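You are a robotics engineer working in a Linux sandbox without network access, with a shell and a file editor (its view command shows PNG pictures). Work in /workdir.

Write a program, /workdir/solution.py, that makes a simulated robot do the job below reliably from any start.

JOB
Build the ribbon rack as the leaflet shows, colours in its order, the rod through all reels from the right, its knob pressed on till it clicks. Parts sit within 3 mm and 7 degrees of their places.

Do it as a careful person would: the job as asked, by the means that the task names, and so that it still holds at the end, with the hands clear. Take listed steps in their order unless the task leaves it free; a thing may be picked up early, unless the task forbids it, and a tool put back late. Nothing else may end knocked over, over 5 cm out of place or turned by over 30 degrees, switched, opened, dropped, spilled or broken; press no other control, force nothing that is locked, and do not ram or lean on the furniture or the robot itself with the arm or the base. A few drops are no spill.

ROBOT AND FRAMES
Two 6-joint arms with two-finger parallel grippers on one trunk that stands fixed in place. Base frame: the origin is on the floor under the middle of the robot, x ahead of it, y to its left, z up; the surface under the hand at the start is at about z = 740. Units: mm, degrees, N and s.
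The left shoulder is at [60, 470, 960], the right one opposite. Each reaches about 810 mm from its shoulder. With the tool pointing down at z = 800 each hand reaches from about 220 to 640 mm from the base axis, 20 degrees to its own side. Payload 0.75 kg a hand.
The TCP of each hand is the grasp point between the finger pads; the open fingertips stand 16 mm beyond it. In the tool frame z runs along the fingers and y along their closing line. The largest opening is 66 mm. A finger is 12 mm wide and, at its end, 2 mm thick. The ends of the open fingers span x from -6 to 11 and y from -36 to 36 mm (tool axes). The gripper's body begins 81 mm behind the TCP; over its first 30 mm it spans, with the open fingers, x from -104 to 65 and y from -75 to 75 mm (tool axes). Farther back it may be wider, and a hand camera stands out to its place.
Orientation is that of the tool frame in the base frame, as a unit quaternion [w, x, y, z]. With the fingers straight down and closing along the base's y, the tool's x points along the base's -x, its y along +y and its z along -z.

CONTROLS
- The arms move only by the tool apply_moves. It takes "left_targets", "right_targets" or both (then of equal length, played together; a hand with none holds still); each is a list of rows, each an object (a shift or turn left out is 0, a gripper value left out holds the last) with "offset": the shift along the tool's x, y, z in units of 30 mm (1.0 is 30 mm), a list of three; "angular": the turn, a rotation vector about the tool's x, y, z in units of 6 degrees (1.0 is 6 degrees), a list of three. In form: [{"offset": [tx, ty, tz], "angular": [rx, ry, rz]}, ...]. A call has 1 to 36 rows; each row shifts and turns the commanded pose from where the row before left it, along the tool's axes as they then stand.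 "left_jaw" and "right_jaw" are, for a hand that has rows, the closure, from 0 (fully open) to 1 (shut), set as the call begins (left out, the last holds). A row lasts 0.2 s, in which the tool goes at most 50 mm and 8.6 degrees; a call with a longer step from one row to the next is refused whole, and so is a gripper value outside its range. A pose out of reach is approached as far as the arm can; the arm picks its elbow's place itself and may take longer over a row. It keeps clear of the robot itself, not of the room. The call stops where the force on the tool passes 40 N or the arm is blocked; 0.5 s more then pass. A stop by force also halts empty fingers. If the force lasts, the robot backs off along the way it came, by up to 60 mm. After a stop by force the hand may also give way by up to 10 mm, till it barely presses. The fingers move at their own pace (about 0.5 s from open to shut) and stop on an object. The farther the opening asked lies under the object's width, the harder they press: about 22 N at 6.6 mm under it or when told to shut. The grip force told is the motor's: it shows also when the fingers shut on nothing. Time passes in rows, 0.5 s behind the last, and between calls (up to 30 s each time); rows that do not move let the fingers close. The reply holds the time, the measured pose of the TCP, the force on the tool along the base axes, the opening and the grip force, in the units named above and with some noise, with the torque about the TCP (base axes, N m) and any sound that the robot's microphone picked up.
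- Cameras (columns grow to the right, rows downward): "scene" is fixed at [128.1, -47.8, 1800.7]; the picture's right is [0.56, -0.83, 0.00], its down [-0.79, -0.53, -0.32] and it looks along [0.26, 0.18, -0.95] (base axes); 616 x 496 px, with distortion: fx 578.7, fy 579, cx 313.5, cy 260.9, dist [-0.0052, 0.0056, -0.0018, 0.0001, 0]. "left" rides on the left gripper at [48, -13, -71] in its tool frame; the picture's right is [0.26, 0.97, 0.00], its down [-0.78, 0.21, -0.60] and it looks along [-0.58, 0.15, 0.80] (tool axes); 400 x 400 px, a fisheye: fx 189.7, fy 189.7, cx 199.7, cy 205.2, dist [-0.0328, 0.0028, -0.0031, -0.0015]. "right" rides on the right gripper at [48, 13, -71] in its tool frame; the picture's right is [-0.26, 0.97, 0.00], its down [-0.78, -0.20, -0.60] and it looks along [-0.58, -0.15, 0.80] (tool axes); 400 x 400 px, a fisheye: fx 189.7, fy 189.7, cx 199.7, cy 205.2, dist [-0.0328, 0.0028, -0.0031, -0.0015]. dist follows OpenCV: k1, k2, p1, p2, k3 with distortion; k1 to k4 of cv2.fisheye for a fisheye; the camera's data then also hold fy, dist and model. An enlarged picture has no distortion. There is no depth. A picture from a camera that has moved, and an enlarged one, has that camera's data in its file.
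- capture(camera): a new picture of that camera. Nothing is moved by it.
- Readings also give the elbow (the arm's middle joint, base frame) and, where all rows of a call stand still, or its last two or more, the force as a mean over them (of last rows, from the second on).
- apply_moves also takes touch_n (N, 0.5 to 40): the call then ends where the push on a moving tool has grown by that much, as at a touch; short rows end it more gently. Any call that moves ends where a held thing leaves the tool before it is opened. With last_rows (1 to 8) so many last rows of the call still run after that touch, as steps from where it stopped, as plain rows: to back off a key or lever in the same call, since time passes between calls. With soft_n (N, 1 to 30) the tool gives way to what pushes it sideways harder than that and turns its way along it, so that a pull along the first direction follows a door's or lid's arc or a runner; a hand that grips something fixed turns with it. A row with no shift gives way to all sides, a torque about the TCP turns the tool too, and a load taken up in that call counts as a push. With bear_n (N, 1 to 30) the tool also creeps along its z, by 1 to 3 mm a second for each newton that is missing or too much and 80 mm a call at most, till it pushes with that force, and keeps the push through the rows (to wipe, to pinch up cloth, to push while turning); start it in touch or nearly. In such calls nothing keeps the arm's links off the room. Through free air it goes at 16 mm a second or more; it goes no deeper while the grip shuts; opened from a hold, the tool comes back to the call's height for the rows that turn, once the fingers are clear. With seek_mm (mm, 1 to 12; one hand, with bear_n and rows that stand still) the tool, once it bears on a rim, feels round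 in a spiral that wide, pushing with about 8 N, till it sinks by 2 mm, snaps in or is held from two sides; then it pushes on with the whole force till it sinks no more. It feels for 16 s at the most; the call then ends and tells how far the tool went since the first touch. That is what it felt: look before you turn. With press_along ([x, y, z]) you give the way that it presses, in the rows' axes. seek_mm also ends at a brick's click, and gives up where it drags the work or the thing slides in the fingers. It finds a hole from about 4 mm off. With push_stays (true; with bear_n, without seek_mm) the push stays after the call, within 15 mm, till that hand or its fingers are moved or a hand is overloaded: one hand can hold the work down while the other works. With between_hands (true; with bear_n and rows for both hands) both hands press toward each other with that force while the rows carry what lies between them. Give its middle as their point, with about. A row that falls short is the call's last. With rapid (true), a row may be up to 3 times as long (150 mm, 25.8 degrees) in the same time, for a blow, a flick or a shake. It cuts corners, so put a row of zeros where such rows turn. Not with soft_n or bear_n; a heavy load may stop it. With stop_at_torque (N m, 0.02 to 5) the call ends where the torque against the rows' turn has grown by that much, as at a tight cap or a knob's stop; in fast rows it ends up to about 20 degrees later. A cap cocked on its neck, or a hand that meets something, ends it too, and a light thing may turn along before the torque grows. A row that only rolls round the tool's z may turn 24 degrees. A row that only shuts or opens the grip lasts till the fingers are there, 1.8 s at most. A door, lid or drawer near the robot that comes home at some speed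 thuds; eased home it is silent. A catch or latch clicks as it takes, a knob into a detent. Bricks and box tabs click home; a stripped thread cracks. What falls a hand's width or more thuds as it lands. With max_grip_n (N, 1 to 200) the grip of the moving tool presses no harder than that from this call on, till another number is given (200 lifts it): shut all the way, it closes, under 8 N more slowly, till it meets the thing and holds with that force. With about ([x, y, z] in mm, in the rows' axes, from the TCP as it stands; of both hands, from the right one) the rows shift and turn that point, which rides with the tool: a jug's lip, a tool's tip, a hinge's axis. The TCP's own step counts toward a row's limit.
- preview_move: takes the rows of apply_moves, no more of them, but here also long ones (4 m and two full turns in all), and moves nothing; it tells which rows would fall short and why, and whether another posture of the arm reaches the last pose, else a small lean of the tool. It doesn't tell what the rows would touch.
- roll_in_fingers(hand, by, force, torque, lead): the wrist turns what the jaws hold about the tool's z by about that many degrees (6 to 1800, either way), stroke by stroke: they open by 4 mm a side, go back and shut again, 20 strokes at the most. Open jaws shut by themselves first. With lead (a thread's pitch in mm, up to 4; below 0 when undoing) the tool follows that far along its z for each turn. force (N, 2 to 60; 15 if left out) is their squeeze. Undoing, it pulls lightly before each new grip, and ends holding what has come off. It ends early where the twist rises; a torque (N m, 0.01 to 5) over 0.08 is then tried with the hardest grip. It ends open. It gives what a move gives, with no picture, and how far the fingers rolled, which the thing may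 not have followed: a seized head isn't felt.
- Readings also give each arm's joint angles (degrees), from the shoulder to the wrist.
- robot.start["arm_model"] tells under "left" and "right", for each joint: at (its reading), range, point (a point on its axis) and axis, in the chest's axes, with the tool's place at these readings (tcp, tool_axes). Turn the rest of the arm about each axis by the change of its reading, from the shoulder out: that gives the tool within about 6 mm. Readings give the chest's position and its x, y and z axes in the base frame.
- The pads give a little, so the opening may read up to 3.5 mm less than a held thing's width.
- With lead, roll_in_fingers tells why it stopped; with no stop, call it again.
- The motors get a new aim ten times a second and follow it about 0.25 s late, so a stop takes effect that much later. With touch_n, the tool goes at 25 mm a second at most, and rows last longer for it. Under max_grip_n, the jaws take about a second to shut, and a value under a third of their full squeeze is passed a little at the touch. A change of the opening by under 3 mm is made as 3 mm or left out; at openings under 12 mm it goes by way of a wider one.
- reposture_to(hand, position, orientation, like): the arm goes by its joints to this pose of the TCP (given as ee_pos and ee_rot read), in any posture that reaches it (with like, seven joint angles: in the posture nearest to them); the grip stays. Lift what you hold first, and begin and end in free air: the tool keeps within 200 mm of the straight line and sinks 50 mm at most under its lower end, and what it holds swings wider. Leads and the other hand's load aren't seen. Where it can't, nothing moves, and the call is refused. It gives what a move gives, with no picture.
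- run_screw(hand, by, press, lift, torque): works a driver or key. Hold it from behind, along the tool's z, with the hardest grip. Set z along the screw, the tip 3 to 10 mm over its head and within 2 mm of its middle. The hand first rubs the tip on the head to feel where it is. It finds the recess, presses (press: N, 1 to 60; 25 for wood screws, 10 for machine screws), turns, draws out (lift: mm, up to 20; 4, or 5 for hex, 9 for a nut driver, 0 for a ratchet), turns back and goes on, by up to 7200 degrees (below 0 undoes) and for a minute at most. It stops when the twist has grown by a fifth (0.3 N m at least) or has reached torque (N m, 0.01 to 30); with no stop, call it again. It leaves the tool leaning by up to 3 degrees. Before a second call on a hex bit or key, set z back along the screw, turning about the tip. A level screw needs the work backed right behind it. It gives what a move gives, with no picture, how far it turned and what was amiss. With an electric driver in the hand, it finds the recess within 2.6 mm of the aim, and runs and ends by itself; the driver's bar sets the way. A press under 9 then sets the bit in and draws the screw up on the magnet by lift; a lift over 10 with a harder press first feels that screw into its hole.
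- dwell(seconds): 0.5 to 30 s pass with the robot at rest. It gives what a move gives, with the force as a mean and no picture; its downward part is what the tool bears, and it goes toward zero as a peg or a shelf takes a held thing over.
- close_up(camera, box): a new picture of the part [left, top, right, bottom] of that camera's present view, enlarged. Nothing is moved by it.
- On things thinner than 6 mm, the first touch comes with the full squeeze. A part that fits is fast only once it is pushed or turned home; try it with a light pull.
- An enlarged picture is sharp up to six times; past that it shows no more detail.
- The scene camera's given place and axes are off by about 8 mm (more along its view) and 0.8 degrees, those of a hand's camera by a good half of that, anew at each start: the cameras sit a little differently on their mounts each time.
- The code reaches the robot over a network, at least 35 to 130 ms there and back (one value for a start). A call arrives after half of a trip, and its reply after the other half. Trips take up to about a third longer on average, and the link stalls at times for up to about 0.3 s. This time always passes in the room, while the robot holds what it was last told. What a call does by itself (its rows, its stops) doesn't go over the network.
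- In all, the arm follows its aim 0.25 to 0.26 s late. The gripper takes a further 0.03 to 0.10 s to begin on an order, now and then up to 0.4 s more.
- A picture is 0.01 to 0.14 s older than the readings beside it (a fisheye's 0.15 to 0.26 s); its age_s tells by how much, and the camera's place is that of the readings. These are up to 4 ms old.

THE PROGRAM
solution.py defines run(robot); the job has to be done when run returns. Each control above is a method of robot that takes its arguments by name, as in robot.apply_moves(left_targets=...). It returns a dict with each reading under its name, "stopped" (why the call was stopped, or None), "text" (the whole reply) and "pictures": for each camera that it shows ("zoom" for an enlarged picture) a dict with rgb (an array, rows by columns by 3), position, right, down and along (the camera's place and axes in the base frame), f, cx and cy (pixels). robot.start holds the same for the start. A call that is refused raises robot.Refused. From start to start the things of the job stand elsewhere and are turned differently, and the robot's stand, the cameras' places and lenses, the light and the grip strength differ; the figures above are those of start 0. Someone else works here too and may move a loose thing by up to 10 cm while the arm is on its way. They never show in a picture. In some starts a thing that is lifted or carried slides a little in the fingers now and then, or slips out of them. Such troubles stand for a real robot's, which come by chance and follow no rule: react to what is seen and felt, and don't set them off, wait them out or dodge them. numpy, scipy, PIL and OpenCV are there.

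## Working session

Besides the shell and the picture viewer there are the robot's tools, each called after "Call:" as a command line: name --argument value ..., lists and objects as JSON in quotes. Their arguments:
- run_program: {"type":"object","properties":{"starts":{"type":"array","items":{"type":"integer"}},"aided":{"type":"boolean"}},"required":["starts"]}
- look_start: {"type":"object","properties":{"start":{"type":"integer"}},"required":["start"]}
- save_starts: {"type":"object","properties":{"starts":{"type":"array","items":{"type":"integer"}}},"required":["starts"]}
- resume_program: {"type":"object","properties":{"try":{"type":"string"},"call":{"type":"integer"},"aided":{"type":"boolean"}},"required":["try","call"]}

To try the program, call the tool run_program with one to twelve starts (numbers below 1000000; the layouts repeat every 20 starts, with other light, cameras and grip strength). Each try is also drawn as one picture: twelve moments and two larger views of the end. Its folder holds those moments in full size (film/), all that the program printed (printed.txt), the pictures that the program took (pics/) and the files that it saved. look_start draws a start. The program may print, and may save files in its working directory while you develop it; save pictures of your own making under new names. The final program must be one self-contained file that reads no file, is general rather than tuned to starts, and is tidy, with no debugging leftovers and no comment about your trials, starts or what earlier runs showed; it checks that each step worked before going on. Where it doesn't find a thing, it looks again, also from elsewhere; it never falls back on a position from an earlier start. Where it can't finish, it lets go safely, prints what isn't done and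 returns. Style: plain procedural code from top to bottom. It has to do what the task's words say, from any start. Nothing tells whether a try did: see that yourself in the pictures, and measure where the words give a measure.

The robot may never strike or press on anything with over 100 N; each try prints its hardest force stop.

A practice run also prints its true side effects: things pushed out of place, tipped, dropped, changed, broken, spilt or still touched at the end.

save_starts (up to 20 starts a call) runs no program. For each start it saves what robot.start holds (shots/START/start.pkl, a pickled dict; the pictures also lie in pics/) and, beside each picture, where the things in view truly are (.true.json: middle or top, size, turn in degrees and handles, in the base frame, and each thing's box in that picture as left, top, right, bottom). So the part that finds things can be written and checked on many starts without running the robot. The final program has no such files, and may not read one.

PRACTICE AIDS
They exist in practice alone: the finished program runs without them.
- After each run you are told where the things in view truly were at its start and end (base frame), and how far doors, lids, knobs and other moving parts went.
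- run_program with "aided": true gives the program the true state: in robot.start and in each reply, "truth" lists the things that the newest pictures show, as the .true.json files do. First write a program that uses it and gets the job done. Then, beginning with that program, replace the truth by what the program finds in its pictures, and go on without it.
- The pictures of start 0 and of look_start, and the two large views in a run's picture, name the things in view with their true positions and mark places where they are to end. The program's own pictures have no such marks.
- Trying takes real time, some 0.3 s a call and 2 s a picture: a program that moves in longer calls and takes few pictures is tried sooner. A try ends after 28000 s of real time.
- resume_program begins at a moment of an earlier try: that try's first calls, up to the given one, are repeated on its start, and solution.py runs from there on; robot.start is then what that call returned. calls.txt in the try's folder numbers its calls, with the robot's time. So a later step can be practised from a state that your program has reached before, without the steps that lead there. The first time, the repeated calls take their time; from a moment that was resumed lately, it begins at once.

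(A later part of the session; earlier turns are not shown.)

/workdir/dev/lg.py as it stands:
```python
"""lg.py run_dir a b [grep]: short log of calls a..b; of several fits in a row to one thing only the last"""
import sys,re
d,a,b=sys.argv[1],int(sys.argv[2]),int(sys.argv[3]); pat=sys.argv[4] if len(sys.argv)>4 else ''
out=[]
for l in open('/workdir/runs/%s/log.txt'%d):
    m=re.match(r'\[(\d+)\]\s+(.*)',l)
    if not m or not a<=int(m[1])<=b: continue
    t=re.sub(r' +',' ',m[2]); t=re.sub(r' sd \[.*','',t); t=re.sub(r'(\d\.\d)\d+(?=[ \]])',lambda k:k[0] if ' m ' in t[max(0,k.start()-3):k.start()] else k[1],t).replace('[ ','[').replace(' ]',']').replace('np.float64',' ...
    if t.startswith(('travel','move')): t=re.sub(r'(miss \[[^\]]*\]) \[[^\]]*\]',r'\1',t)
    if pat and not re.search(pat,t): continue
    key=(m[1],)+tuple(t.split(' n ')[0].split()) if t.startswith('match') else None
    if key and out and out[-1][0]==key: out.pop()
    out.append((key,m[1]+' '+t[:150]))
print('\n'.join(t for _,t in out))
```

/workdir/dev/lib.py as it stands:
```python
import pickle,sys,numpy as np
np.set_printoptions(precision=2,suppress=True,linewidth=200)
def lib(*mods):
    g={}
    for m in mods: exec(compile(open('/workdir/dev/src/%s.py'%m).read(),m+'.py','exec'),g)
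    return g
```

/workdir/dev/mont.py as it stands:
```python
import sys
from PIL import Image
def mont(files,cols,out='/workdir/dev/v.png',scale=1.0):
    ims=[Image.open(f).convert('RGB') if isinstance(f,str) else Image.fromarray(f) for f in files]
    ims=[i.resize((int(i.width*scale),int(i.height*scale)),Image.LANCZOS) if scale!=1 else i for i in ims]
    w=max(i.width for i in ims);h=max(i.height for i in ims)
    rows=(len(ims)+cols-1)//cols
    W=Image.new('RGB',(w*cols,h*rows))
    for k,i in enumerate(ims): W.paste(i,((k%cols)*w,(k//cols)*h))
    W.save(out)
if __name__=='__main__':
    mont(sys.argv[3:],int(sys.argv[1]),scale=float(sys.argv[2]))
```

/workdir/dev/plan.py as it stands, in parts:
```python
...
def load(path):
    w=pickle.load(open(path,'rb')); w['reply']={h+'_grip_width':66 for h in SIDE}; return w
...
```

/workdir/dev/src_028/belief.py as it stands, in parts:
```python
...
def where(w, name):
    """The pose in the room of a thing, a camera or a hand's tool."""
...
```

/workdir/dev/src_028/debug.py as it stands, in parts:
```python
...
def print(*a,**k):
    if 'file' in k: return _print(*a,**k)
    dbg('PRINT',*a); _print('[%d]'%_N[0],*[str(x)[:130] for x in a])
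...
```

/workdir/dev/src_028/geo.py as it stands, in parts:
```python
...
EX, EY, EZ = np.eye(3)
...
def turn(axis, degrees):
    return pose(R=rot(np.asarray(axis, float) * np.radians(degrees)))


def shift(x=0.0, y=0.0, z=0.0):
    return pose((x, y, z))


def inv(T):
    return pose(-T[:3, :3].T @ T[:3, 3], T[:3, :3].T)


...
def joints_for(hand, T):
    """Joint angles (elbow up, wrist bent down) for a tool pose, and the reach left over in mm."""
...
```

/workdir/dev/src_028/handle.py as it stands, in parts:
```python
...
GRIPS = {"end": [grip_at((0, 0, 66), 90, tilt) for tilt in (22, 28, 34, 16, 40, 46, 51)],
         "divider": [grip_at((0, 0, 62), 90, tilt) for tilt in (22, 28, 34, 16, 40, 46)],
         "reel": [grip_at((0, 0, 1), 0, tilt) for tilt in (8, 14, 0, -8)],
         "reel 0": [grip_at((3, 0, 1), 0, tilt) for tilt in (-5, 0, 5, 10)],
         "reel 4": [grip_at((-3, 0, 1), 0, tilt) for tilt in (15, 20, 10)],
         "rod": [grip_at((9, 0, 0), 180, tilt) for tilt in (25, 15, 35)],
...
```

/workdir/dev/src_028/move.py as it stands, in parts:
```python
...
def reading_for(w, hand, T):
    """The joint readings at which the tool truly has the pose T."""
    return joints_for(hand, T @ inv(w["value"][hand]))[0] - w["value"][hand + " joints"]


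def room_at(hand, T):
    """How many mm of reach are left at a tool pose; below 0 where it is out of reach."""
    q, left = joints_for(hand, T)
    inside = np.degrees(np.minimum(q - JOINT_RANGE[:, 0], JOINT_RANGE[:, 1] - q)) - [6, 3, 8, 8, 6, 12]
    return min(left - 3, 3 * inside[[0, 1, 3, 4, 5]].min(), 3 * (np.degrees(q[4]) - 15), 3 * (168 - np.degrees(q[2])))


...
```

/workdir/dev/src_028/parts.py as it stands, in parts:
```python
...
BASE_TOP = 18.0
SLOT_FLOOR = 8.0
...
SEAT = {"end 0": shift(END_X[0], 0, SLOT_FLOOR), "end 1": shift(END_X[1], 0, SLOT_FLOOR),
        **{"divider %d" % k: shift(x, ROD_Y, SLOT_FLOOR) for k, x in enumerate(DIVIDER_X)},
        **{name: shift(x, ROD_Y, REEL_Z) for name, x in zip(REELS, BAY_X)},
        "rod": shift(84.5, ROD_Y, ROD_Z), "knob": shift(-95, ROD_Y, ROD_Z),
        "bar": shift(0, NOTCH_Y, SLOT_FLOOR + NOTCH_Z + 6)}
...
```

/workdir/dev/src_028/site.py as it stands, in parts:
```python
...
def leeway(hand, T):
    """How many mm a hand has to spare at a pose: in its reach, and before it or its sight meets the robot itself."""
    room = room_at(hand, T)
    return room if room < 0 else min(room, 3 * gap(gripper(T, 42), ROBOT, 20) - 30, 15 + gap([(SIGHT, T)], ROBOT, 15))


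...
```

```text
truly, at the end (base frame, mm): ribbon rack base middle [396.0, -7.0, 752.0], turned -103.0 degrees; rack end middle [415.0, 71.0, 786.0], turned -103.0 degrees; rack divider middle [395.0, -53.0, 785.0], turned -103.0 degrees; rack divider middle [402.0, -23.0, 785.0], turned -103.0 degrees; rack divider middle [409.0, 6.0, 785.0], turned -103.0 degrees; rack divider middle [416.0, 36.0, 785.0], turned -103.0 degrees; rack end middle [378.0, -85.0, 786.0], turned -103.0 degrees; red satin reel middle [420.0, 51.0, 789.0], turned -13.0 degrees; yellow satin reel middle [412.0, 20.0, 789.0], turned 167.0 degrees; green satin reel middle [406.0, -8.0, 789.0], turned 167.0 degrees; blue satin reel middle [399.0, -38.0, 789.0], turned -14.0 degrees; purple satin reel middle [392.0, -68.0, 789.0], turned -13.0 degrees; reel rod middle [423.0, -322.0, 748.0], turned 28.0 degrees; guide bar middle [437.0, -217.0, 746.0], turned 155.0 degrees; rod knob middle [385.0, 238.0, 750.0], turned 19.0 degrees; reel cradle middle [262.0, 316.0, 747.0], turned -92.0 degrees
[70] INJECT end 1
[74] Trouble while setting in the end 1: injected drop
[75] Trouble while setting in the end 1: the end 1 has slipped out of the fingers
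[315] INJECT reel 4
[319] Trouble while setting in the reel 4: injected drop
[320] Trouble while setting in the reel 4: the reel 4 has slipped out of the fingers
[420] Trouble while threading the rod: the rod does not find the first hole
[423] INJECT rod
[427] Trouble while threading the rod: injected drop
[429] Trouble while threading the rod: the rod has slipped out of the fingers
[448] Trouble while threading the rod: the rod is not where it was
[485] Trouble while threading the rod: the rod is not where it was
[549] Trouble while threading the rod: the rod does not find the first hole
[592] Trouble while threading the rod: the rod does not find the first hole
[634] Trouble while threading the rod: the rod does not find the first hole
[687] Trouble while threading the rod: the rod does not find the first hole
[734] Trouble while threading the rod: the rod does not find the first hole
[746] Not done: threading the rod, pressing the knob on, centring the rod, laying the bar, taking the hands away.
worst rod [299.6  87.2 -44.5] x: -0.3 0.0 0.1 -0.1 -1.3 -1.5 0.1 1.1 -1.3 -1.5 -1.7 299.6 -141.0 195.4
calls 747 cpu 308 rss 373

start 49: the program ran to its end; ended at 1423 s after 655 calls; force stops 0; side effects: none; picture: runs/028_start49/film.png
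truly, at the start (base frame, mm): ribbon rack base middle [420.0, -39.0, 752.0], turned 121.0 degrees; rack end middle [585.0, 368.0, 784.0], turned -97.0 degrees; rack divider middle [580.0, 328.0, 783.0], turned -97.0 degrees; rack divider middle [575.0, 289.0, 783.0], turned -97.0 degrees; rack divider middle [570.0, 249.0, 783.0], turned -97.0 degrees; rack divider middle [565.0, 209.0, 783.0], turned -97.0 degrees; rack end middle [560.0, 170.0, 784.0], turned -97.0 degrees; red satin reel middle [330.0, 240.0, 778.0], turned 83.0 degrees; yellow satin reel middle [350.0, 401.0, 778.0], turned 83.0 degrees; green satin reel middle [323.0, 186.0, 778.0], turned 83.0 degrees; blue satin reel middle [343.0, 347.0, 778.0], turned 83.0 degrees; purple satin reel middle [336.0, 294.0, 778.0], turned 83.0 degrees; reel rod middle [444.0, -340.0, 760.0], turned -28.0 degrees; guide bar middle [384.0, -325.0, 762.0], turned -117.0 degrees; rod knob middle [459.0, 107.0, 750.0], turned 82.0 degrees; rod rest middle [411.0, -338.0, 751.0], turned -117.0 degrees
truly, at the end (base frame, mm): ribbon rack base middle [381.0, -15.0, 752.0], turned -106.0 degrees; rack end middle [403.0, 62.0, 786.0], turned -106.0 degrees; rack divider middle [377.0, -62.0, 785.0], turned -106.0 degrees; rack divider middle [386.0, -33.0, 785.0], turned -106.0 degrees; rack divider middle [395.0, -3.0, 785.0], turned 74.0 degrees; rack divider middle [403.0, 27.0, 785.0], turned -106.0 degrees; rack end middle [359.0, -91.0, 786.0], turned -106.0 degrees; red satin reel middle [407.0, 40.0, 789.0], turned -16.0 degrees; yellow satin reel middle [399.0, 13.0, 789.0], turned 164.0 degrees; green satin reel middle [390.0, -17.0, 789.0], turned 164.0 degrees; blue satin reel middle [381.0, -47.0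, 789.0], turned -16.0 degrees; purple satin reel middle [373.0, -76.0, 789.0], turned -16.0 degrees; reel rod middle [390.0, -19.0, 792.0], turned -17.0 degrees; guide bar middle [350.0, -7.0, 818.0], turned -106.0 degrees; rod knob middle [417.0, 74.0, 792.0], turned -16.0 degrees; rod rest middle [411.0, -338.0, 751.0], turned -117.0 degrees
[70] INJECT end 1
[74] Trouble while setting in the end 1: injected drop
[75] Trouble while setting in the end 1: the end 1 has slipped out of the fingers
[127] INJECT end 0
[131] Trouble while setting in the end 0: injected drop
[132] Trouble while setting in the end 0: the end 0 has slipped out of the fingers
[200] INJECT divider 1
[204] Trouble while setting in the divider 1: injected drop
[205] Trouble while setting in the divider 1: the divider 1 has slipped out of the fingers
[279] INJECT divider 3
[283] Trouble while setting in the divider 3: injected drop
[284] Trouble while setting in the divider 3: the divider 3 has slipped out of the fingers
[300] Trouble while setting in the divider 3: the divider 3 is not where it was
[316] Trouble while setting in the divider 3: the divider 3 is not where it was
[515] INJECT knob
[519] Trouble while pressing the knob on: injected drop
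[520] Trouble while pressing the knob on: the knob has slipped out of the fingers
[611] INJECT bar
[615] Trouble while laying the bar: injected drop
[617] Trouble while laying the bar: the bar has slipped out of the fingers
[654] The rack is built.
worst reel 0 [ 2.  -0.2  0.2] x: -0.1 -0.9 0.1 0.1 0.4 -0.2 2.0 -0.9 -0.6 -0.2 -1.2 0.1 -0.2 0.9
calls 655 cpu 467 rss 393

start 46: the program ran to its end; ended at 1787 s after 772 calls; force stops 0; side effects: none; picture: runs/028_start46/film.png
truly, at the start (base frame, mm): ribbon rack base middle [453.0, -69.0, 752.0], turned 70.0 degrees; rack end middle [486.0, 320.0, 784.0], turned -84.0 degrees; rack divider middle [491.0, 280.0, 783.0], turned -84.0 degrees; rack divider middle [495.0, 240.0, 783.0], turned -84.0 degrees; rack divider middle [500.0, 201.0, 783.0], turned -84.0 degrees; rack divider middle [504.0, 161.0, 783.0], turned -84.0 degrees; rack end middle [508.0, 121.0, 784.0], turned -84.0 degrees; red satin reel middle [229.0, 98.0, 778.0], turned 90.0 degrees; yellow satin reel middle [229.0, 260.0, 778.0], turned 90.0 degrees; green satin reel middle [229.0, 44.0, 778.0], turned 90.0 degrees; blue satin reel middle [229.0, 206.0, 778.0], turned 90.0 degrees; purple satin reel middle [229.0, 152.0, 778.0], turned 90.0 degrees; reel rod middle [325.0, -342.0, 760.0], turned -8.0 degrees; guide bar middle [285.0, -191.0, 746.0], turned -103.0 degrees; rod knob middle [299.0, -3.0, 750.0], turned -119.0 degrees; reel cradle middle [229.0, 152.0, 747.0], turned -90.0 degrees
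truly, at the end (base frame, mm): ribbon rack base middle [368.0, -23.0, 752.0], turned -103.0 degrees; rack end middle [386.0, 54.0, 786.0], turned -103.0 degrees; rack divider middle [368.0, -71.0, 785.0], turned 77.0 degrees; rack divider middle [374.0, -40.0, 785.0], turned -103.0 degrees; rack divider middle [381.0, -10.0, 785.0], turned -103.0 degrees; rack divider middle [388.0, 19.0, 785.0], turned -103.0 degrees; rack end middle [351.0, -101.0, 786.0], turned -103.0 degrees; red satin reel middle [392.0, 33.0, 789.0], turned 167.0 degrees; yellow satin reel middle [385.0, 4.0, 789.0], turned 167.0 degrees; green satin reel middle [378.0, -25.0, 789.0], turned 167.0 degrees; blue satin reel middle [371.0, -55.0, 789.0], turned 167.0 degrees; purple satin reel middle [364.0, -84.0, 789.0], turned -13.0 degrees; reel rod middle [378.0, -26.0, 792.0], turned -62.0 degrees; guide bar middle [337.0, -16.0, 818.0], turned -103.0 degrees; rod knob middle [400.0, 68.0, 792.0], turned 167.0 degrees; rod rest middle [294.0, -351.0, 751.0], turned -97.0 degrees
[111] INJECT end 1
[115] Trouble while setting in the end 1: injected drop
[116] Trouble while setting in the end 1: the end 1 has slipped out of the fingers
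[192] INJECT divider 1
[196] Trouble while setting in the divider 1: injected drop
[197] Trouble while setting in the divider 1: the divider 1 has slipped out of the fingers
[259] INJECT divider 2
[263] Trouble while setting in the divider 2: injected drop
[264] Trouble while setting in the divider 2: the divider 2 has slipped out of the fingers
[301] INJECT divider 3
[305] Trouble while setting in the divider 3: injected drop
[306] Trouble while setting in the divider 3: the divider 3 has slipped out of the fingers
[322] Trouble while setting in the divider 3: the divider 3 is not where it was
[453] Trouble while setting in the divider 3: the divider 3 is not where it was
[726] INJECT bar
[730] Trouble while laying the bar: injected drop
[732] Trouble while laying the bar: the bar has slipped out of the fingers
[771] The rack is built.
worst reel 0 [2.  0.8 0.2] x: 0.9 -0.2 1.1 -0.1 -0.3 0.3 2.0 0.9 -0.3 -0.5 -1.7 -0.6 -0.6 0.2
calls 772 cpu 547 rss 437

start 48: the program ran to its end; ended at 951 s after 518 calls; force stops 0; side effects: none; picture: runs/028_start48/film.png
truly, at the start (base frame, mm): ribbon rack base middle [482.0, -3.0, 752.0], turned -77.0 degrees; rack end middle [455.0, 400.0, 784.0], turned -93.0 degrees; rack divider middle [453.0, 360.0, 783.0], turned -93.0 degrees; rack divider middle [451.0, 320.0, 783.0], turned -93.0 degrees; rack divider middle [448.0, 280.0, 783.0], turned -93.0 degrees; rack divider middle [446.0, 240.0, 783.0], turned -93.0 degrees; rack end middle [444.0, 200.0, 784.0], turned -93.0 degrees; red satin reel middle [301.0, 101.0, 778.0], turned 96.0 degrees; yellow satin reel middle [286.0, 262.0, 778.0], turned 95.0 degrees; green satin reel middle [306.0, 47.0, 778.0], turned 96.0 degrees; blue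 satin reel middle [291.0, 208.0, 778.0], turned 95.0 degrees; purple satin reel middle [296.0, 155.0, 778.0], turned 95.0 degrees; reel rod middle [395.0, -376.0, 760.0], turned -16.0 degrees; guide bar middle [438.0, -203.0, 746.0], turned 153.0 degrees; rod knob middle [224.0, -87.0, 750.0], turned 75.0 degrees; reel cradle middle [296.0, 155.0, 747.0], turned -85.0 degrees
truly, at the end (base frame, mm): ribbon rack base middle [457.0, 29.0, 752.0], turned -98.0 degrees; rack end middle [468.0, 107.0, 786.0], turned -98.0 degrees; rack divider middle [460.0, -19.0, 785.0], turned -98.0 degrees; rack divider middle [465.0, 12.0, 785.0], turned -98.0 degrees; rack divider middle [469.0, 42.0, 785.0], turned 82.0 degrees; rack divider middle [473.0, 73.0, 785.0], turned -98.0 degrees; rack end middle [446.0, -51.0, 786.0], turned -98.0 degrees; red satin reel middle [475.0, 87.0, 789.0], turned -8.0 degrees; yellow satin reel middle [471.0, 57.0, 789.0], turned -7.0 degrees; green satin reel middle [467.0, 27.0, 789.0], turned -8.0 degrees; blue satin reel middle [463.0, -3.0, 789.0], turned -8.0 degrees; purple satin reel middle [459.0, -34.0, 789.0], turned -8.0 degrees; reel rod middle [467.0, 25.0, 792.0], turned -12.0 degrees; guide bar middle [425.0, 33.0, 818.0], turned -98.0 degrees; rod knob middle [479.0, 121.0, 792.0], turned -8.0 degrees; rod rest middle [363.0, -381.0, 751.0], turned -105.0 degrees
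[118] INJECT divider 1
[122] Trouble while setting in the divider 1: injected drop
[123] Trouble while setting in the divider 1: the divider 1 has slipped out of the fingers
[240] INJECT reel 0
[244] Trouble while setting in the reel 0: injected drop
[245] Trouble while setting in the reel 0: the reel 0 has slipped out of the fingers
[472] Trouble while laying the bar: the bar is not where it was
[517] The rack is built.
worst reel 0 [ 2.1 -0.2  0.2] x: 1.2 0.8 0.7 1.0 0.2 0.6 2.1 1.3 0.6 -0.1 0.1 1.3 1.1 0.5
calls 518 cpu 211 rss 372

start 50: the program ran to its end; ended at 677 s after 387 calls; force stops 0; side effects: none; picture: runs/028_start50/film.png
truly, at the start (base frame, mm): ribbon rack base middle [488.0, 31.0, 752.0], turned -134.0 degrees; rack end middle [553.0, 404.0, 784.0], turned -104.0 degrees; rack divider middle [544.0, 365.0, 783.0], turned -104.0 degrees; rack divider middle [534.0, 327.0, 783.0], turned -104.0 degrees; rack divider middle [525.0, 288.0, 783.0], turned -104.0 degrees; rack divider middle [515.0, 249.0, 783.0], turned -104.0 degrees; rack end middle [506.0, 210.0, 784.0], turned -104.0 degrees; red satin reel middle [316.0, 278.0, 778.0], turned 70.0 degrees; yellow satin reel middle [371.0, 431.0, 778.0], turned 70.0 degrees; green satin reel middle [297.0, 228.0, 778.0], turned 70.0 degrees; blue satin reel middle [352.0, 380.0, 778.0], turned 70.0 degrees; purple satin reel middle [334.0, 329.0, 778.0], turned 70.0 degrees; reel rod middle [366.0, -294.0, 760.0], turned -35.0 degrees; guide bar middle [491.0, -221.0, 746.0], turned -92.0 degrees; rod knob middle [326.0, 23.0, 750.0], turned -117.0 degrees; reel cradle middle [334.0, 329.0, 747.0], turned -110.0 degrees
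truly, at the end (base frame, mm): ribbon rack base middle [451.0, 27.0, 752.0], turned -103.0 degrees; rack end middle [469.0, 104.0, 786.0], turned -103.0 degrees; rack divider middle [450.0, -20.0, 785.0], turned -103.0 degrees; rack divider middle [457.0, 10.0, 785.0], turned -103.0 degrees; rack divider middle [464.0, 40.0, 785.0], turned -103.0 degrees; rack divider middle [472.0, 70.0, 785.0], turned -103.0 degrees; rack end middle [432.0, -50.0, 786.0], turned -103.0 degrees; red satin reel middle [476.0, 83.0, 789.0], turned -2.0 degrees; yellow satin reel middle [469.0, 55.0, 789.0], turned 141.0 degrees; green satin reel middle [462.0, 25.0, 789.0], turned 163.0 degrees; blue satin reel middle [455.0, -5.0, 789.0], turned 156.0 degrees; purple satin reel middle [448.0, -34.0, 789.0], turned 96.0 degrees; reel rod middle [461.0, 24.0, 792.0], turned 167.0 degrees; guide bar middle [419.0, 34.0, 818.0], turned 77.0 degrees; rod knob middle [484.0, 118.0, 792.0], turned -13.0 degrees; reel cradle middle [335.0, 329.0, 747.0], turned -110.0 degrees
[386] The rack is built.
worst reel 0 [1.8 1.8 0.2] x: 0.9 -0.7 -0.1 -0.1 -0.3 -0.5 1.8 -0.3 -0.5 -0.7 -1.9 -0.6 -0.8 0.4
calls 387 cpu 129 rss 371

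start 52: the program ran to its end; ended at 1108 s after 620 calls; force stops 7, the hardest at 41 N; side effects: none; picture: runs/028_start52/film.png
truly, at the start (base frame, mm): ribbon rack base middle [510.0, 10.0, 752.0], turned -68.0 degrees; rack end middle [514.0, 428.0, 784.0], turned -81.0 degrees; rack divider middle [520.0, 389.0, 783.0], turned -81.0 degrees; rack divider middle [526.0, 349.0, 783.0], turned -81.0 degrees; rack divider middle [532.0, 310.0, 783.0], turned -81.0 degrees; rack divider middle [539.0, 270.0, 783.0], turned -81.0 degrees; rack end middle [545.0, 231.0, 784.0], turned -81.0 degrees; red satin reel middle [393.0, 262.0, 778.0], turned 88.0 degrees; yellow satin reel middle [400.0, 424.0, 778.0], turned 87.0 degrees; green satin reel middle [391.0, 208.0, 778.0], turned 88.0 degrees; blue satin reel middle [398.0, 370.0, 778.0], turned 87.0 degrees; purple satin reel middle [395.0, 316.0, 778.0], turned 88.0 degrees; reel rod middle [370.0, -309.0, 760.0], turned 2.0 degrees; guide bar middle [537.0, -196.0, 746.0], turned -4.0 degrees; rod knob middle [313.0, 29.0, 750.0], turned 155.0 degrees; reel cradle middle [395.0, 316.0, 747.0], turned -92.0 degrees
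truly, at the end (base frame, mm): ribbon rack base middle [459.0, 35.0, 752.0], turned -96.0 degrees; rack end middle [467.0, 114.0, 786.0], turned -96.0 degrees; rack divider middle [464.0, -12.0, 785.0], turned -96.0 degrees; rack divider middle [467.0, 18.0, 785.0], turned -96.0 degrees; rack divider middle [470.0, 50.0, 785.0], turned -96.0 degrees; rack divider middle [473.0, 80.0, 785.0], turned 84.0 degrees; rack end middle [451.0, -45.0, 786.0], turned -96.0 degrees; red satin reel middle [475.0, 95.0, 789.0], turned -5.0 degrees; yellow satin reel middle [472.0, 65.0, 789.0], turned 174.0 degrees; green satin reel middle [469.0, 34.0, 789.0], turned -6.0 degrees; blue satin reel middle [466.0, 3.0, 789.0], turned -6.0 degrees; purple satin reel middle [463.0, -26.0, 788.0], turned 174.0 degrees; reel rod middle [328.0, -145.0, 744.0], turned -91.0 degrees; guide bar middle [537.0, -196.0, 746.0], turned -4.0 degrees; rod knob middle [313.0, 29.0, 750.0], turned 155.0 degrees; rod rest middle [340.0, -323.0, 751.0], turned -87.0 degrees
[139] INJECT divider 0
[143] Trouble while setting in the divider 0: injected drop
[144] Trouble while setting in the divider 0: the divider 0 has slipped out of the fingers
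[254] INJECT reel 1
[258] Trouble while setting in the reel 1: injected drop
[259] Trouble while setting in the reel 1: the reel 1 has slipped out of the fingers
[340] INJECT reel 4
[344] Trouble while setting in the reel 4: injected drop
[345] Trouble while setting in the reel 4: the reel 4 has slipped out of the fingers
[384] Trouble while setting in the reel 4: stopped in row 5 (left hand): the held thing left the tool; the commanded pose is now the mea
[385] Trouble while setting in the reel 4: the reel 4 has slipped out of the fingers
[471] INJECT rod
[475] Trouble while threading the rod: injected drop
[477] Trouble while threading the rod: the rod has slipped out of the fingers
[513] Trouble while threading the rod: the rod is not where it was
[537] Trouble while threading the rod: stopped in row 2 (right hand): the force on the tool passed its limit at 41 N (the readings are f
[553] Trouble while threading the rod: stopped in row 2 (right hand): the force on the tool passed its limit at 41 N (the readings are f
[566] Trouble while threading the rod: stopped in row 2 (right hand): the force on the tool passed its limit at 40 N (the readings are f
[578] Trouble while threading the rod: stopped in row 2 (right hand): the force on the tool passed its limit at 40 N (the readings are f
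[590] Trouble while threading the rod: stopped in row 2 (right hand): the force on the tool passed its limit at 40 N (the readings are f
[602] Trouble while threading the rod: stopped in row 2 (right hand): the force on the tool passed its limit at 40 N (the readings are f
[614] Trouble while threading the rod: stopped in row 1 (right hand): the force on the tool passed its limit at 40 N (the readings are f
[619] Not done: threading the rod, pressing the knob on, centring the rod, laying the bar, taking the hands away.
worst bar [221.6 133.7 -72. ] x: 0.6 0.4 0.3 -0.6 0.6 -0.3 0.7 -0.2 -0.1 0.1 -1.8 191.4 116.5 221.6
calls 620 cpu 256 rss 370

start 54: the program ran to its end; ended at 750 s after 429 calls; force stops 0; side effects: none; picture: runs/028_start54/film.png
truly, at the start (base frame, mm): ribbon rack base middle [354.0, -127.0, 752.0], turned -138.0 degrees; rack end middle [457.0, 313.0, 784.0], turned -73.0 degrees; rack divider middle [469.0, 275.0, 783.0], turned -73.0 degrees; rack divider middle [481.0, 236.0, 783.0], turned -73.0 degrees; rack divider middle [493.0, 198.0, 783.0], turned -73.0 degrees; rack divider middle [505.0, 160.0, 783.0], turned -73.0 degrees; rack end middle [517.0, 122.0, 784.0], turned -73.0 degrees; red satin reel middle [272.0, 163.0, 778.0], turned 103.0 degrees; yellow satin reel middle [235.0, 320.0, 778.0], turned 103.0 degrees; green satin reel middle [284.0, 110.0, 778.0], turned 103.0 degrees; blue satin reel middle [248.0, 268.0, 778.0], turned 103.0 degrees; purple satin reel middle [260.0, 215.0, 778.0], turned 103.0 degrees; reel rod middle [421.0, -371.0, 760.0], turned 24.0 degrees; guide bar middle [372.0, -409.0, 762.0], turned -65.0 degrees; rod knob middle [359.0, 31.0, 750.0], turned 54.0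 degrees; reel cradle middle [260.0, 215.0, 747.0], turned -77.0 degrees
truly, at the end (base frame, mm): ribbon rack base middle [387.0, -16.0, 752.0], turned -106.0 degrees; rack end middle [409.0, 61.0, 786.0], turned -106.0 degrees; rack divider middle [384.0, -64.0, 785.0], turned -106.0 degrees; rack divider middle [393.0, -34.0, 785.0], turned -106.0 degrees; rack divider middle [401.0, -4.0, 785.0], turned -106.0 degrees; rack divider middle [409.0, 25.0, 785.0], turned -106.0 degrees; rack end middle [365.0, -93.0, 786.0], turned -106.0 degrees; red satin reel middle [413.0, 39.0, 789.0], turned -15.0 degrees; yellow satin reel middle [405.0, 11.0, 789.0], turned 164.0 degrees; green satin reel middle [397.0, -19.0, 789.0], turned 164.0 degrees; blue satin reel middle [389.0, -49.0, 789.0], turned 165.0 degrees; purple satin reel middle [381.0, -78.0, 789.0], turned 165.0 degrees; reel rod middle [397.0, -21.0, 792.0], turned -16.0 degrees; guide bar middle [356.0, -7.0, 818.0], turned 74.0 degrees; rod knob middle [423.0, 73.0, 792.0], turned -16.0 degrees; rod rest middle [398.0, -396.0, 751.0], turned -65.0 degrees
[399] Trouble while laying the bar: the bar does not lie in its place
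[428] The rack is built.
worst reel 0 [ 2.  -0.2  0.2] x: -0.1 0.1 1.0 0.1 0.1 0.5 2.0 0.1 0.1 0.2 -0.7 0.7 -0.2 -0.1
calls 429 cpu 140 rss 374

start 55: the program ran to its end; ended at 4798 s after 1384 calls; force stops 0; side effects: none; picture: runs/028_start55/film.png
truly, at the start (base frame, mm): ribbon rack base middle [483.0, 27.0, 752.0], turned -72.0 degrees; rack end middle [505.0, 450.0, 784.0], turned -82.0 degrees; rack divider middle [510.0, 411.0, 783.0], turned -82.0 degrees; rack divider middle [516.0, 371.0, 783.0], turned -82.0 degrees; rack divider middle [522.0, 332.0, 783.0], turned -82.0 degrees; rack divider middle [527.0, 292.0, 783.0], turned -82.0 degrees; rack end middle [533.0, 252.0, 784.0], turned -82.0 degrees; red satin reel middle [305.0, 319.0, 778.0], turned 74.0 degrees; yellow satin reel middle [350.0, 475.0, 778.0], turned 74.0 degrees; green satin reel middle [291.0, 267.0, 778.0], turned 74.0 degrees; blue satin reel middle [335.0, 423.0, 778.0], turned 74.0 degrees; purple satin reel middle [320.0, 371.0, 778.0], turned 74.0 degrees; reel rod middle [334.0, -255.0, 760.0], turned 24.0 degrees; guide bar middle [444.0, -233.0, 746.0], turned -87.0 degrees; rod knob middle [342.0, 41.0, 750.0], turned 9.0 degrees; slotted stand middle [519.0, 351.0, 750.0], turned -82.0 degrees
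truly, at the end (base frame, mm): ribbon rack base middle [451.0, 42.0, 752.0], turned -97.0 degrees; rack end middle [461.0, 122.0, 786.0], turned -97.0 degrees; rack divider middle [582.0, 152.0, 776.0], turned -83.0 degrees; rack divider middle [459.0, 26.0, 785.0], turned -97.0 degrees; rack divider middle [463.0, 56.0, 785.0], turned -97.0 degrees; rack divider middle [466.0, 87.0, 785.0], turned -97.0 degrees; rack end middle [441.0, -37.0, 786.0], turned -97.0 degrees; red satin reel middle [305.0, 319.0, 778.0], turned 74.0 degrees; yellow satin reel middle [350.0, 475.0, 778.0], turned 74.0 degrees; green satin reel middle [291.0, 267.0, 778.0], turned 74.0 degrees; blue satin reel middle [335.0, 423.0, 778.0], turned 74.0 degrees; purple satin reel middle [320.0, 371.0, 778.0], turned 74.0 degrees; reel rod middle [334.0, -255.0, 760.0], turned 24.0 degrees; guide bar middle [444.0, -233.0, 746.0], turned -87.0 degrees; rod knob middle [342.0, 41.0, 750.0], turned 9.0 degrees; reel cradle middle [320.0, 371.0, 747.0], turned -106.0 degrees
[165] INJECT divider 3
[169] Trouble while setting in the divider 3: injected drop
[170] Trouble while setting in the divider 3: the divider 3 has slipped out of the fingers
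[334] Trouble while setting in the divider 3: the divider 3 is not where it was
[488] Trouble while setting in the divider 3: no camera shows the divider 3
[656] Trouble while setting in the divider 3: no camera shows the divider 3
[814] Trouble while setting in the divider 3: no camera shows the divider 3
[870] Trouble while setting in the divider 3: the divider 3 is not where it was
[1041] Trouble while setting in the divider 3: no camera shows the divider 3
[1217] Trouble while setting in the divider 3: no camera shows the divider 3
[1381] Trouble while setting in the divider 3: no camera shows the divider 3
[1383] Not done: setting in the divider 3, setting in the reel 0, setting in the reel 1, setting in the reel 2, setting in the reel 3, se
worst reel 3 [-395.  -171.6  -10.8] x: -0.6 -0.4 0.0 0.1 -0.6 -31.6 -195.1 -386.5 -203.8 -395.0 -372.6 307.7 109.5 273.8
calls 1384 cpu 2217 rss 373

start 57: the program ran to its end; ended at 4260 s after 1427 calls; force stops 1, the hardest at 40 N; side effects: none; picture: runs/028_start57/film.png
truly, at the start (base frame, mm): ribbon rack base middle [515.0, 30.0, 752.0], turned -95.0 degrees; rack end middle [510.0, 384.0, 784.0], turned -96.0 degrees; rack divider middle [506.0, 345.0, 783.0], turned -96.0 degrees; rack divider middle [502.0, 305.0, 783.0], turned -96.0 degrees; rack divider middle [498.0, 265.0, 783.0], turned -96.0 degrees; rack divider middle [494.0, 225.0, 783.0], turned -96.0 degrees; rack end middle [490.0, 185.0, 784.0], turned -96.0 degrees; red satin reel middle [307.0, 293.0, 778.0], turned 82.0 degrees; yellow satin reel middle [330.0, 453.0, 778.0], turned 82.0 degrees; green satin reel middle [300.0, 239.0, 778.0], turned 82.0 degrees; blue satin reel middle [322.0, 400.0, 778.0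], turned 82.0 degrees; purple satin reel middle [315.0, 346.0, 778.0], turned 82.0 degrees; reel rod middle [493.0, -198.0, 760.0], turned 7.0 degrees; guide bar middle [406.0, -177.0, 762.0], turned 98.0 degrees; rod knob middle [307.0, 40.0, 750.0], turned -19.0 degrees; rod rest middle [465.0, -215.0, 751.0], turned -82.0 degrees
truly, at the end (base frame, mm): ribbon rack base middle [433.0, 48.0, 752.0], turned -93.0 degrees; rack end middle [438.0, 131.0, 786.0], turned -93.0 degrees; rack divider middle [439.0, 14.0, 809.0], turned -93.0 degrees; rack divider middle [441.0, 41.0, 803.0], turned -93.0 degrees; rack divider middle [443.0, 69.0, 799.0], turned -93.0 degrees; rack divider middle [446.0, 99.0, 791.0], turned 87.0 degrees; rack end middle [434.0, -19.0, 814.0], turned -94.0 degrees; red satin reel middle [447.0, 114.0, 795.0], turned -127.0 degrees; yellow satin reel middle [444.0, 85.0, 801.0], turned -101.0 degrees; green satin reel middle [442.0, 56.0, 807.0], turned -116.0 degrees; blue satin reel middle [441.0, 29.0, 812.0], turned -117.0 degrees; purple satin reel middle [438.0, 2.0, 818.0], turned 131.0 degrees; reel rod middle [442.0, 55.0, 809.0], turned 84.0 degrees; guide bar middle [405.0, -177.0, 762.0], turned 98.0 degrees; rod knob middle [449.0, 149.0, 789.0], turned -2.0 degrees; reel cradle middle [314.0, 347.0, 747.0], turned -98.0 degrees
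[49] Trouble while laying the base: stopped in row 1 (left hand): the force on the tool passed its limit at 40 N (the readings are from
[59] INJECT end 1
[63] Trouble while setting in the end 1: injected drop
[64] Trouble while setting in the end 1: the end 1 has slipped out of the fingers
[100] INJECT end 0
[104] Trouble while setting in the end 0: injected drop
[105] Trouble while setting in the end 0: the end 0 has slipped out of the fingers
[143] INJECT divider 0
[147] Trouble while setting in the divider 0: injected drop
[148] Trouble while setting in the divider 0: the divider 0 has slipped out of the fingers
[195] INJECT divider 1
[199] Trouble while setting in the divider 1: injected drop
[200] Trouble while setting in the divider 1: the divider 1 has slipped out of the fingers
[260] INJECT divider 2
[264] Trouble while setting in the divider 2: injected drop
[265] Trouble while setting in the divider 2: the divider 2 has slipped out of the fingers
[454] Trouble while setting in the divider 2: no camera shows the divider 2
[488] INJECT divider 3
[492] Trouble while setting in the divider 3: injected drop
[493] Trouble while setting in the divider 3: the divider 3 has slipped out of the fingers
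[669] INJECT reel 4
[673] Trouble while setting in the reel 4: injected drop
[674] Trouble while setting in the reel 4: the reel 4 has slipped out of the fingers
[769] INJECT knob
[773] Trouble while pressing the knob on: injected drop
[774] Trouble while pressing the knob on: the knob has slipped out of the fingers
[855] Trouble while centring the rod: the camera does not show the knob on the rack
[871] Trouble while centring the rod: the rod does not rest in the middle
[877] Trouble while centring the rod: the base is not where it was
[956] Trouble while centring the rod: no camera shows the base
[1031] Trouble while centring the rod: no camera shows the base
[1111] Trouble while centring the rod: no camera shows the base
[1190] Trouble while centring the rod: no camera shows the base
[1266] Trouble while centring the rod: no camera shows the base
[1344] Trouble while centring the rod: no camera shows the base
[1423] Trouble while centring the rod: no camera shows the base
[1426] Not done: centring the rod, laying the bar, taking the hands away.
worst bar [226.2  15.8 -56. ] x: -3.1 -13.1 -5.1 -6.0 -8.9 -12.9 -4.6 -6.5 -8.5 -12.4 -16.3 -8.8 -6.4 226.2
calls 1427 cpu 2472 rss 399
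```

```bash
cd /workdir/dev; python3 lg.py 028_start71 24 118 'SITE|GRASP|PRINT|WORK|move|travel|SHIFT|settle' | cut -c1-170; cat t_s3.py
```

```text
30 SITE (([350., -100.]), (-115.0)) now [449.1 -277.3] -85.9557288651831
30 SHIFT bar right to [460. -460. 745.8] up [0. 0. 1.] tool z [0.1 0. -0.9] 2.0s
31 travel right at [462.2 -271.2 880.5] miss [1.0 -0.9 -0.3] room 128 w 66.0 5.4s
34 travel right at [380.8 -277.5 860.1] miss [-0.5 0.1 0.4] room 39 w 66.0 2.7s
36 travel right at [414.1 -337.7 859.4] miss [0.6 0.7 1.1] room 58 w 66.0 4.4s
39 travel right at [462.6 -211.1 861.2] miss [-1.4 1.6 -0.6] room 27 w 66.0 6.5s
40 GRASP right bar ease 21.0 z [0.0 0.1 -0.9] y [-0.9 0.2 0.]
41 travel right at [312.5 -143.7 805.5] miss [0.6 1.0 -0.8] room 63 w 25.2 4.5s
43 move right at [312. -144.3 761.1] miss [1.1 1.1 -1.3] F [-0.2, 0.6, 2.0] w 25.2
48 settle right True 4 from [-0.6 -1.9 2.7] [0.1 0.0 -0.2] to [1.3 -0.1 -0.0] [0.0 0.1 -0.]
50 move right at [313.6 -142.5 788.8] miss [0.2 0.4 1.0] F [0.4, 0.4, -2.5] w 10.9
51 travel right at [459.7 -461.3 784.7] miss [2.3 0.7 0.0] room 44 w 10.9 3.1s
53 move right at [461.9 -460.7 768.4] miss [-0.2 -0.4 -1.6] F [1.0, 0.6, 1.3] w 10.9
53 settle right True 0 from [-0.2 -0.4 -1.6] [0.0 0.2 0.0] to [-0.2 -0.4 -1.6] [0.0 0.2 0.0]
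54 move right at [462.5 -460.9 762.9] miss [-0.9 -0.3 -4.6] F [-7.4, 0.1, 12.4] w 10.9
56 move right at [462.1 -462.5 807.1] miss [0.8 -0.4 1.1] F [-0.3, 0.7, -1.8] w 24.9
57 SITE (([350., -100.]), (-115.0)) now [452.3 -277.0] -85.82420697182256
57 GRASP right base ease 23.0 z [-0.0 0.1 -0.9] y [-1. -0.0 0.]
58 travel right at [463.4 -276.2 822.] miss [-1.0 0.1 -2.1] room 108 w 57.9 4.7s
60 move right at [462.7 -276.2 775.6] miss [-0.1 0.2 -0.8] F [-0.2, -1.7, 3.0] w 57.8
61 settle right True 0 from [0.6 -0.4 0.9] [-0.1 -0.0 -0.0] to [0.6 -0.4 0.9] [-0.1 -0.0 -0.0]
64 PRINT Trouble while laying the base: stopped in row 19 (right hand): the held thing left the tool; the commanded pose is now the measured one
66 PRINT Trouble while laying the base: the base has slipped out of the fingers
69 move right at [377.4 -133.3 832.2] miss [-0.2 0.1 2.1] F [-0.6, 0.2, -2.6] w 10.0
70 travel right at [214.9 -529.9 1058.3] miss [0.1 -0.0 1.7] room 76 w 66.0 4.1s
73 SITE (([350., -100.]), (-115.0)) now [377.8 -161.1] -105.28997197587184
73 GRASP right base ease 23.0 z [0.0 0.1 -0.9] y [-0.9 0.2 0.]
74 travel right at [388.5 -162.6 818.] miss [-0.8 -0.8 1.5] room 85 w 58.0 5.4s
76 move right at [387.7 -161.5 776.1] miss [-0.1 -1.5 -1.5] F [-1.9, -2.2, 8.4] w 57.8
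77 settle right True 0 from [2.0 -0.9 0.9] [0.1 0.2 0.0] to [2.0 -0.9 0.9] [0.1 0.2 0.0]
80 move right at [357.4 -105.5 775.6] miss [3.4 2.7 0.2] F [-9.4, -10.7, 11.6] w 41.9
82 move right at [362.1 -101.4 845.3] miss [-1.0 0.0 0.9] F [0.2, 0.6, -2.2] w 65.9
83 SITE (([346.7 , -103.4]), (-114.48679060973471)) now [346.7 -103.4] -114.48679060973471
83 SITE (([346.7 , -103.4]), (-114.48679060973471)) now [346.7 -103.4] -114.48679060973471
84 travel right at [215.4 -529.1 1058.6] miss [-0.3 -0.9 1.4] room 76 w 65.9 8.1s
85 travel left at [332.5 -80.2 876.9] miss [-0.1 1.5 0.6] room 48 w 66.0 4.4s
88 travel left at [336. -47.6 866.2] miss [0.8 0.1 1.0] room 23 w 66.0 4.4s
91 travel left at [302.9 -67.6 866.7] miss [0.2 0.6 0.5] room 51 w 66.0 7.3s
93 travel left at [332.8 -35.7 859.9] miss [1.9 0.1 0.4] room 24 w 66.0 3.6s
95 GRASP left end 1 ease 23.0 z [0.6 -0.1 -0.7] y [0.2 0.9 0.]
96 travel left at [424.1 22.4 868.9] miss [-0.1 0.0 -1.4] room 73 w 25.2 3.0s
98 move left at [424.7 22.7 823.4] miss [0.1 -0.1 -0.9] F [0.7, -0.1, 0.7] w 25.2
99 settle left True 0 from [0.7 0.0 1.2] [-0.1 -0. 0.0] to [0.7 0.0 1.2] [-0.1 -0. 0.0]
101 move left at [424.8 23.9 851.2] miss [0.2 -0.5 1.9] F [-0.6, -0.4, -2.7] w 8.1
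102 travel left at [303.4 -171.9 868.1] miss [2.7 0.8 -0.2] room 6 w 8.1 4.0s
103 WORK end 1 [1.7 1.5 42.2 4.2 -0.2 -0.4]
104 move left at [304. -173.3 846.1] miss [1.5 1.7 -1.8] F [0.2, 0.0, -0.4] w 8.1
105 WORK end 1 [2.2 2.1 21.0 3.9 -0.1 -0.3]
108 settle left True 3 from [-1.9 0.7 -2.8] [0.0 0.1 0.3] to [-0.1 -0.5 -0.3] [0.0 -0.0 0.1]
108 PRINT Trouble while setting in the end 1: a place is out of the left hand's reach
110 move left at [305. -169.3 893.8] miss [0.0 1.1 -0.6] F [1.0, -4.9, -1.4] w 8.1
111 SITE (([350., -100.]), (-115.0)) now [345.7 -102.3] -114.57839339067091
112 travel left at [306.7 -173.4 868.6] miss [-1.3 1.7 -0.1] room 5 w 8.1 3.7s
113 WORK end 1 [2. 4.9 43.4 4.4 -0.3 -0.1]
114 move left at [306. -170.3 841.2] miss [-0.5 -1.3 3.2] F [0.6, -2.3, -0.2] w 8.1
115 WORK end 1 [-1.5 3.1 16.3 3.7 0.1 0.0]
117 settle left True 2 from [1.4 -0.2 1.7] [0.2 -0.1 -0.0] to [-0.4 -0.1 2.2] [0.2 -0.1 -0.2]
117 PRINT Trouble while setting in the end 1: a place is out of the left hand's reach
from t_plan import *
for n in range(20):
    w=world(n); f=lambda k:'%4.0f %4.0f %4.0f'%(*where(w,k)[:2,3],(yaw_of(where(w,k))+180)%180-180 if k!='base' else yaw_of(where(w,k)))
    t=time.time(); s=choose_site(w); t=time.time()-t
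    oth=[(body_of(k),where(w,k)) for k in ('stand','cradle','rest','rod')]
    print('%2d'%n,'| base',f('base'),'| site %4.0f %4.0f %4.0f'%(*s[:2,3],yaw_of(s)),'free %.0f'%gap([(BODIES['base'],s)],oth),'room',' '.join('/'.join('%.0f'%leeway(h,s@P) for P in ps) for h,ps in RACK_WORK),'%.1fs'%t)
```

```bash
cd /workdir/dev; cat > t_71.py <<'E'
from lib import *
g=lib(*'geo shape parts fit belief room move grip find handle site steps'.split()); globals().update(g)
w=pickle.load(open('../runs/028_start71/w_108.pkl','rb'))
print(np.degrees(w['value']['left joints']))
seat=SEAT['end 1']; half=46
def leaning(back, depth, degrees=4):
    return seat @ shift(0, back - half, BASE_TOP - SLOT_FLOOR - depth) @ turn(EX, degrees) @ shift(y=half)
B=where(w,'base')
for name,gs in (('held',[inv(w['value']['end 1'])]),('grips',GRIPS['end'])):
  for grip in gs:
    for T in (leaning(3,-30),leaning(3,0),leaning(0,11.5,0)):
        U=B@T@grip; q,left=joints_for('left',U)
        print(name,np.degrees(q).round(1),'left %.1f room %.1f leeway %.1f'%(left,room_at('left',U),leeway('left',U)),'read',np.degrees(reading_for(w,'left',U)).round(1))
    print()
import pickle
s=pickle.load(open('../runs/028_start71/calls.pkl','rb'))['start']
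print([j['range'] for j in s['arm_model']['left']['joints']] if 'joints' in s['arm_model']['left'] else s['arm_model']['left'])
E
python3 t_71.py; python3 mont.py 1 1.3 $(ls ../runs/028_start71/film/* | sed -n 8p)
```

```text
[ 0.3   0.35 -0.41 -0.46  0.24  2.73]
held [-78.6  64.4  30.3  40.   62.  -65.8] left 8.4 room 5.4 leeway 5.4 read [-78.8  64.1  30.5  40.1  61.8 -68.4]
held [-78.6  66.3  32.3  41.4  59.1 -68.7] left 10.2 room 2.0 leeway 2.0 read [-78.8  66.   32.5  41.6  58.9 -71.3]
held [-77.6  71.9  22.1  35.3  63.8 -62.5] left 2.7 room -14.6 leeway -14.6 read [-77.8  71.6  22.1  35.5  63.7 -65.1]

grips [-74.4  70.8  11.2  19.8  81.  -50. ] left -30.4 room -33.4 leeway -33.4 read [-74.6  70.4  11.7  20.   80.8 -52.8]
grips [-74.4  73.5  11.2  19.9  78.5 -50.9] left -27.0 room -30.0 leeway -30.0 read [-74.6  73.1  11.7  20.2  78.3 -53.7]
grips [-73.3  74.4  11.2  16.6  79.9 -49.6] left -36.2 room -39.2 leeway -39.2 read [-73.6  74.   11.7  16.8  79.7 -52.4]

grips [-75.8  71.6  11.2  25.   77.  -52.5] left -16.8 room -19.8 leeway -19.8 read [-76.   71.2  11.7  25.3  76.8 -55.3]
grips [-75.8  74.4  11.2  25.3  74.5 -53.7] left -13.8 room -22.1 leeway -22.1 read [-76.   73.9  11.7  25.6  74.3 -56.5]
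grips [-74.7  75.1  11.2  21.8  75.8 -52.2] left -22.5 room -25.5 leeway -25.5 read [-74.9  74.7  11.7  22.   75.7 -55. ]

grips [-77.1  72.6  11.2  30.6  73.2 -55.5] left -4.1 room -16.9 leeway -16.9 read [-77.3  72.2  11.7  30.9  73.  -58.3]
grips [-77.1  75.5  11.2  31.1  70.8 -57. ] left -1.7 room -25.4 leeway -25.4 read [-77.3  75.   11.7  31.3  70.6 -59.8]
grips [-76.1  76.1  11.2  27.3  72.  -55.3] left -9.8 room -27.2 leeway -27.2 read [-76.3  75.6  11.7  27.6  71.8 -58. ]

grips [-73.   70.3  11.2  14.8  85.1 -47.9] left -44.8 room -47.8 leeway -47.8 read [-73.2  69.9  11.7  15.1  84.9 -50.8]
grips [-73.   72.9  11.2  14.9  82.5 -48.6] left -41.1 room -44.1 leeway -44.1 read [-73.2  72.5  11.7  15.2  82.3 -51.4]
grips [-72.   73.9  11.2  11.7  84.  -47.5] left -50.7 room -53.7 leeway -53.7 read [-72.2  73.5  11.7  12.   83.8 -50.3]

grips [-78.4  65.1  29.   39.1  62.5 -65.1] left 7.3 room 4.3 leeway 4.3 read [-78.6  64.8  29.2  39.3  62.4 -67.7]
grips [-78.4  66.9  31.1  40.5  59.5 -68. ] left 9.1 room 0.2 leeway 0.2 read [-78.6  66.6  31.3  40.7  59.4 -70.6]
grips [-77.4  73.2  19.5  34.4  64.9 -61.5] left 1.6 room -18.5 leeway -18.5 read [-77.6  73.   19.4  34.5  64.9 -64. ]

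grips [-79.6  61.8  38.7  48.6  56.7 -74.5] left 17.3 room 14.3 leeway 14.3 read [-79.8  61.3  39.   48.8  56.5 -77.2]
grips [-79.6  64.3  39.5  50.3  54.5 -77.6] left 18.3 room 8.1 leeway -2.1 read [-79.8  63.9  39.8  50.5  54.3 -80.2]
grips [-78.7  67.6  33.6  44.1  56.7 -71.9] left 11.5 room -1.7 leeway -1.7 read [-78.9  67.2  33.9  44.3  56.5 -74.5]

grips [-80.5  60.6  43.9  57.   54.  -82.5] left 24.4 room 19.3 leeway 19.3 read [-80.8  60.1  44.3  57.2  53.7 -85.1]
grips [-80.5  63.4  44.1  58.9  52.4 -85.7] left 24.7 room 10.7 leeway -6.0 read [-80.8  63.   44.5  59.1  52.1 -88.4]
grips [-79.6  65.9  39.7  52.6  53.3 -80.1] left 18.5 room 3.3 leeway 1.7 read [-79.9  65.4  40.1  52.8  53.  -82.7]

{'at': [54.91, 30.15, 0.0, 59.69, 0.09, 91.17, 54.55], 'range': [[-175.0, 175.0], [-104.0, 70.0], [0.0, 0.0], [2.0, 178.0], [-175.0, 175.0], [-105.0, 126.0], [-175.0, 175.0]], 'point': [[60.0, 470.0, -48.1], [60.0, 470.0, 0.0], [60.0, 470.0, 0.0], [176.2, 304.6, 229.5], [291.2, 140.9, 230.0], [348.7, 59.1, 230.3], [347.5, 60.5, 125.6]], 'axis': [[0.0, 0.0, -1.0], [0.8182, 0.5749, 0.0], [0.0, 0.0, 0.0], [0.8182, 0.5749, 0.0], [-0.5749, 0.8182, -0.0027], [0.8182, 0.5749, -0.0015], [0.0114, -0.0136, 0.9998]], 'slides': [False, False, False, False, False, False, False], 'tcp': [346.5, 61.8, 30.6], 'tool_axes': [[-0.9999, 0.0055, 0.0107], [0.0056, 0.9999, 0.0135], [-0.0106, 0.0136, -0.9999]]}
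```

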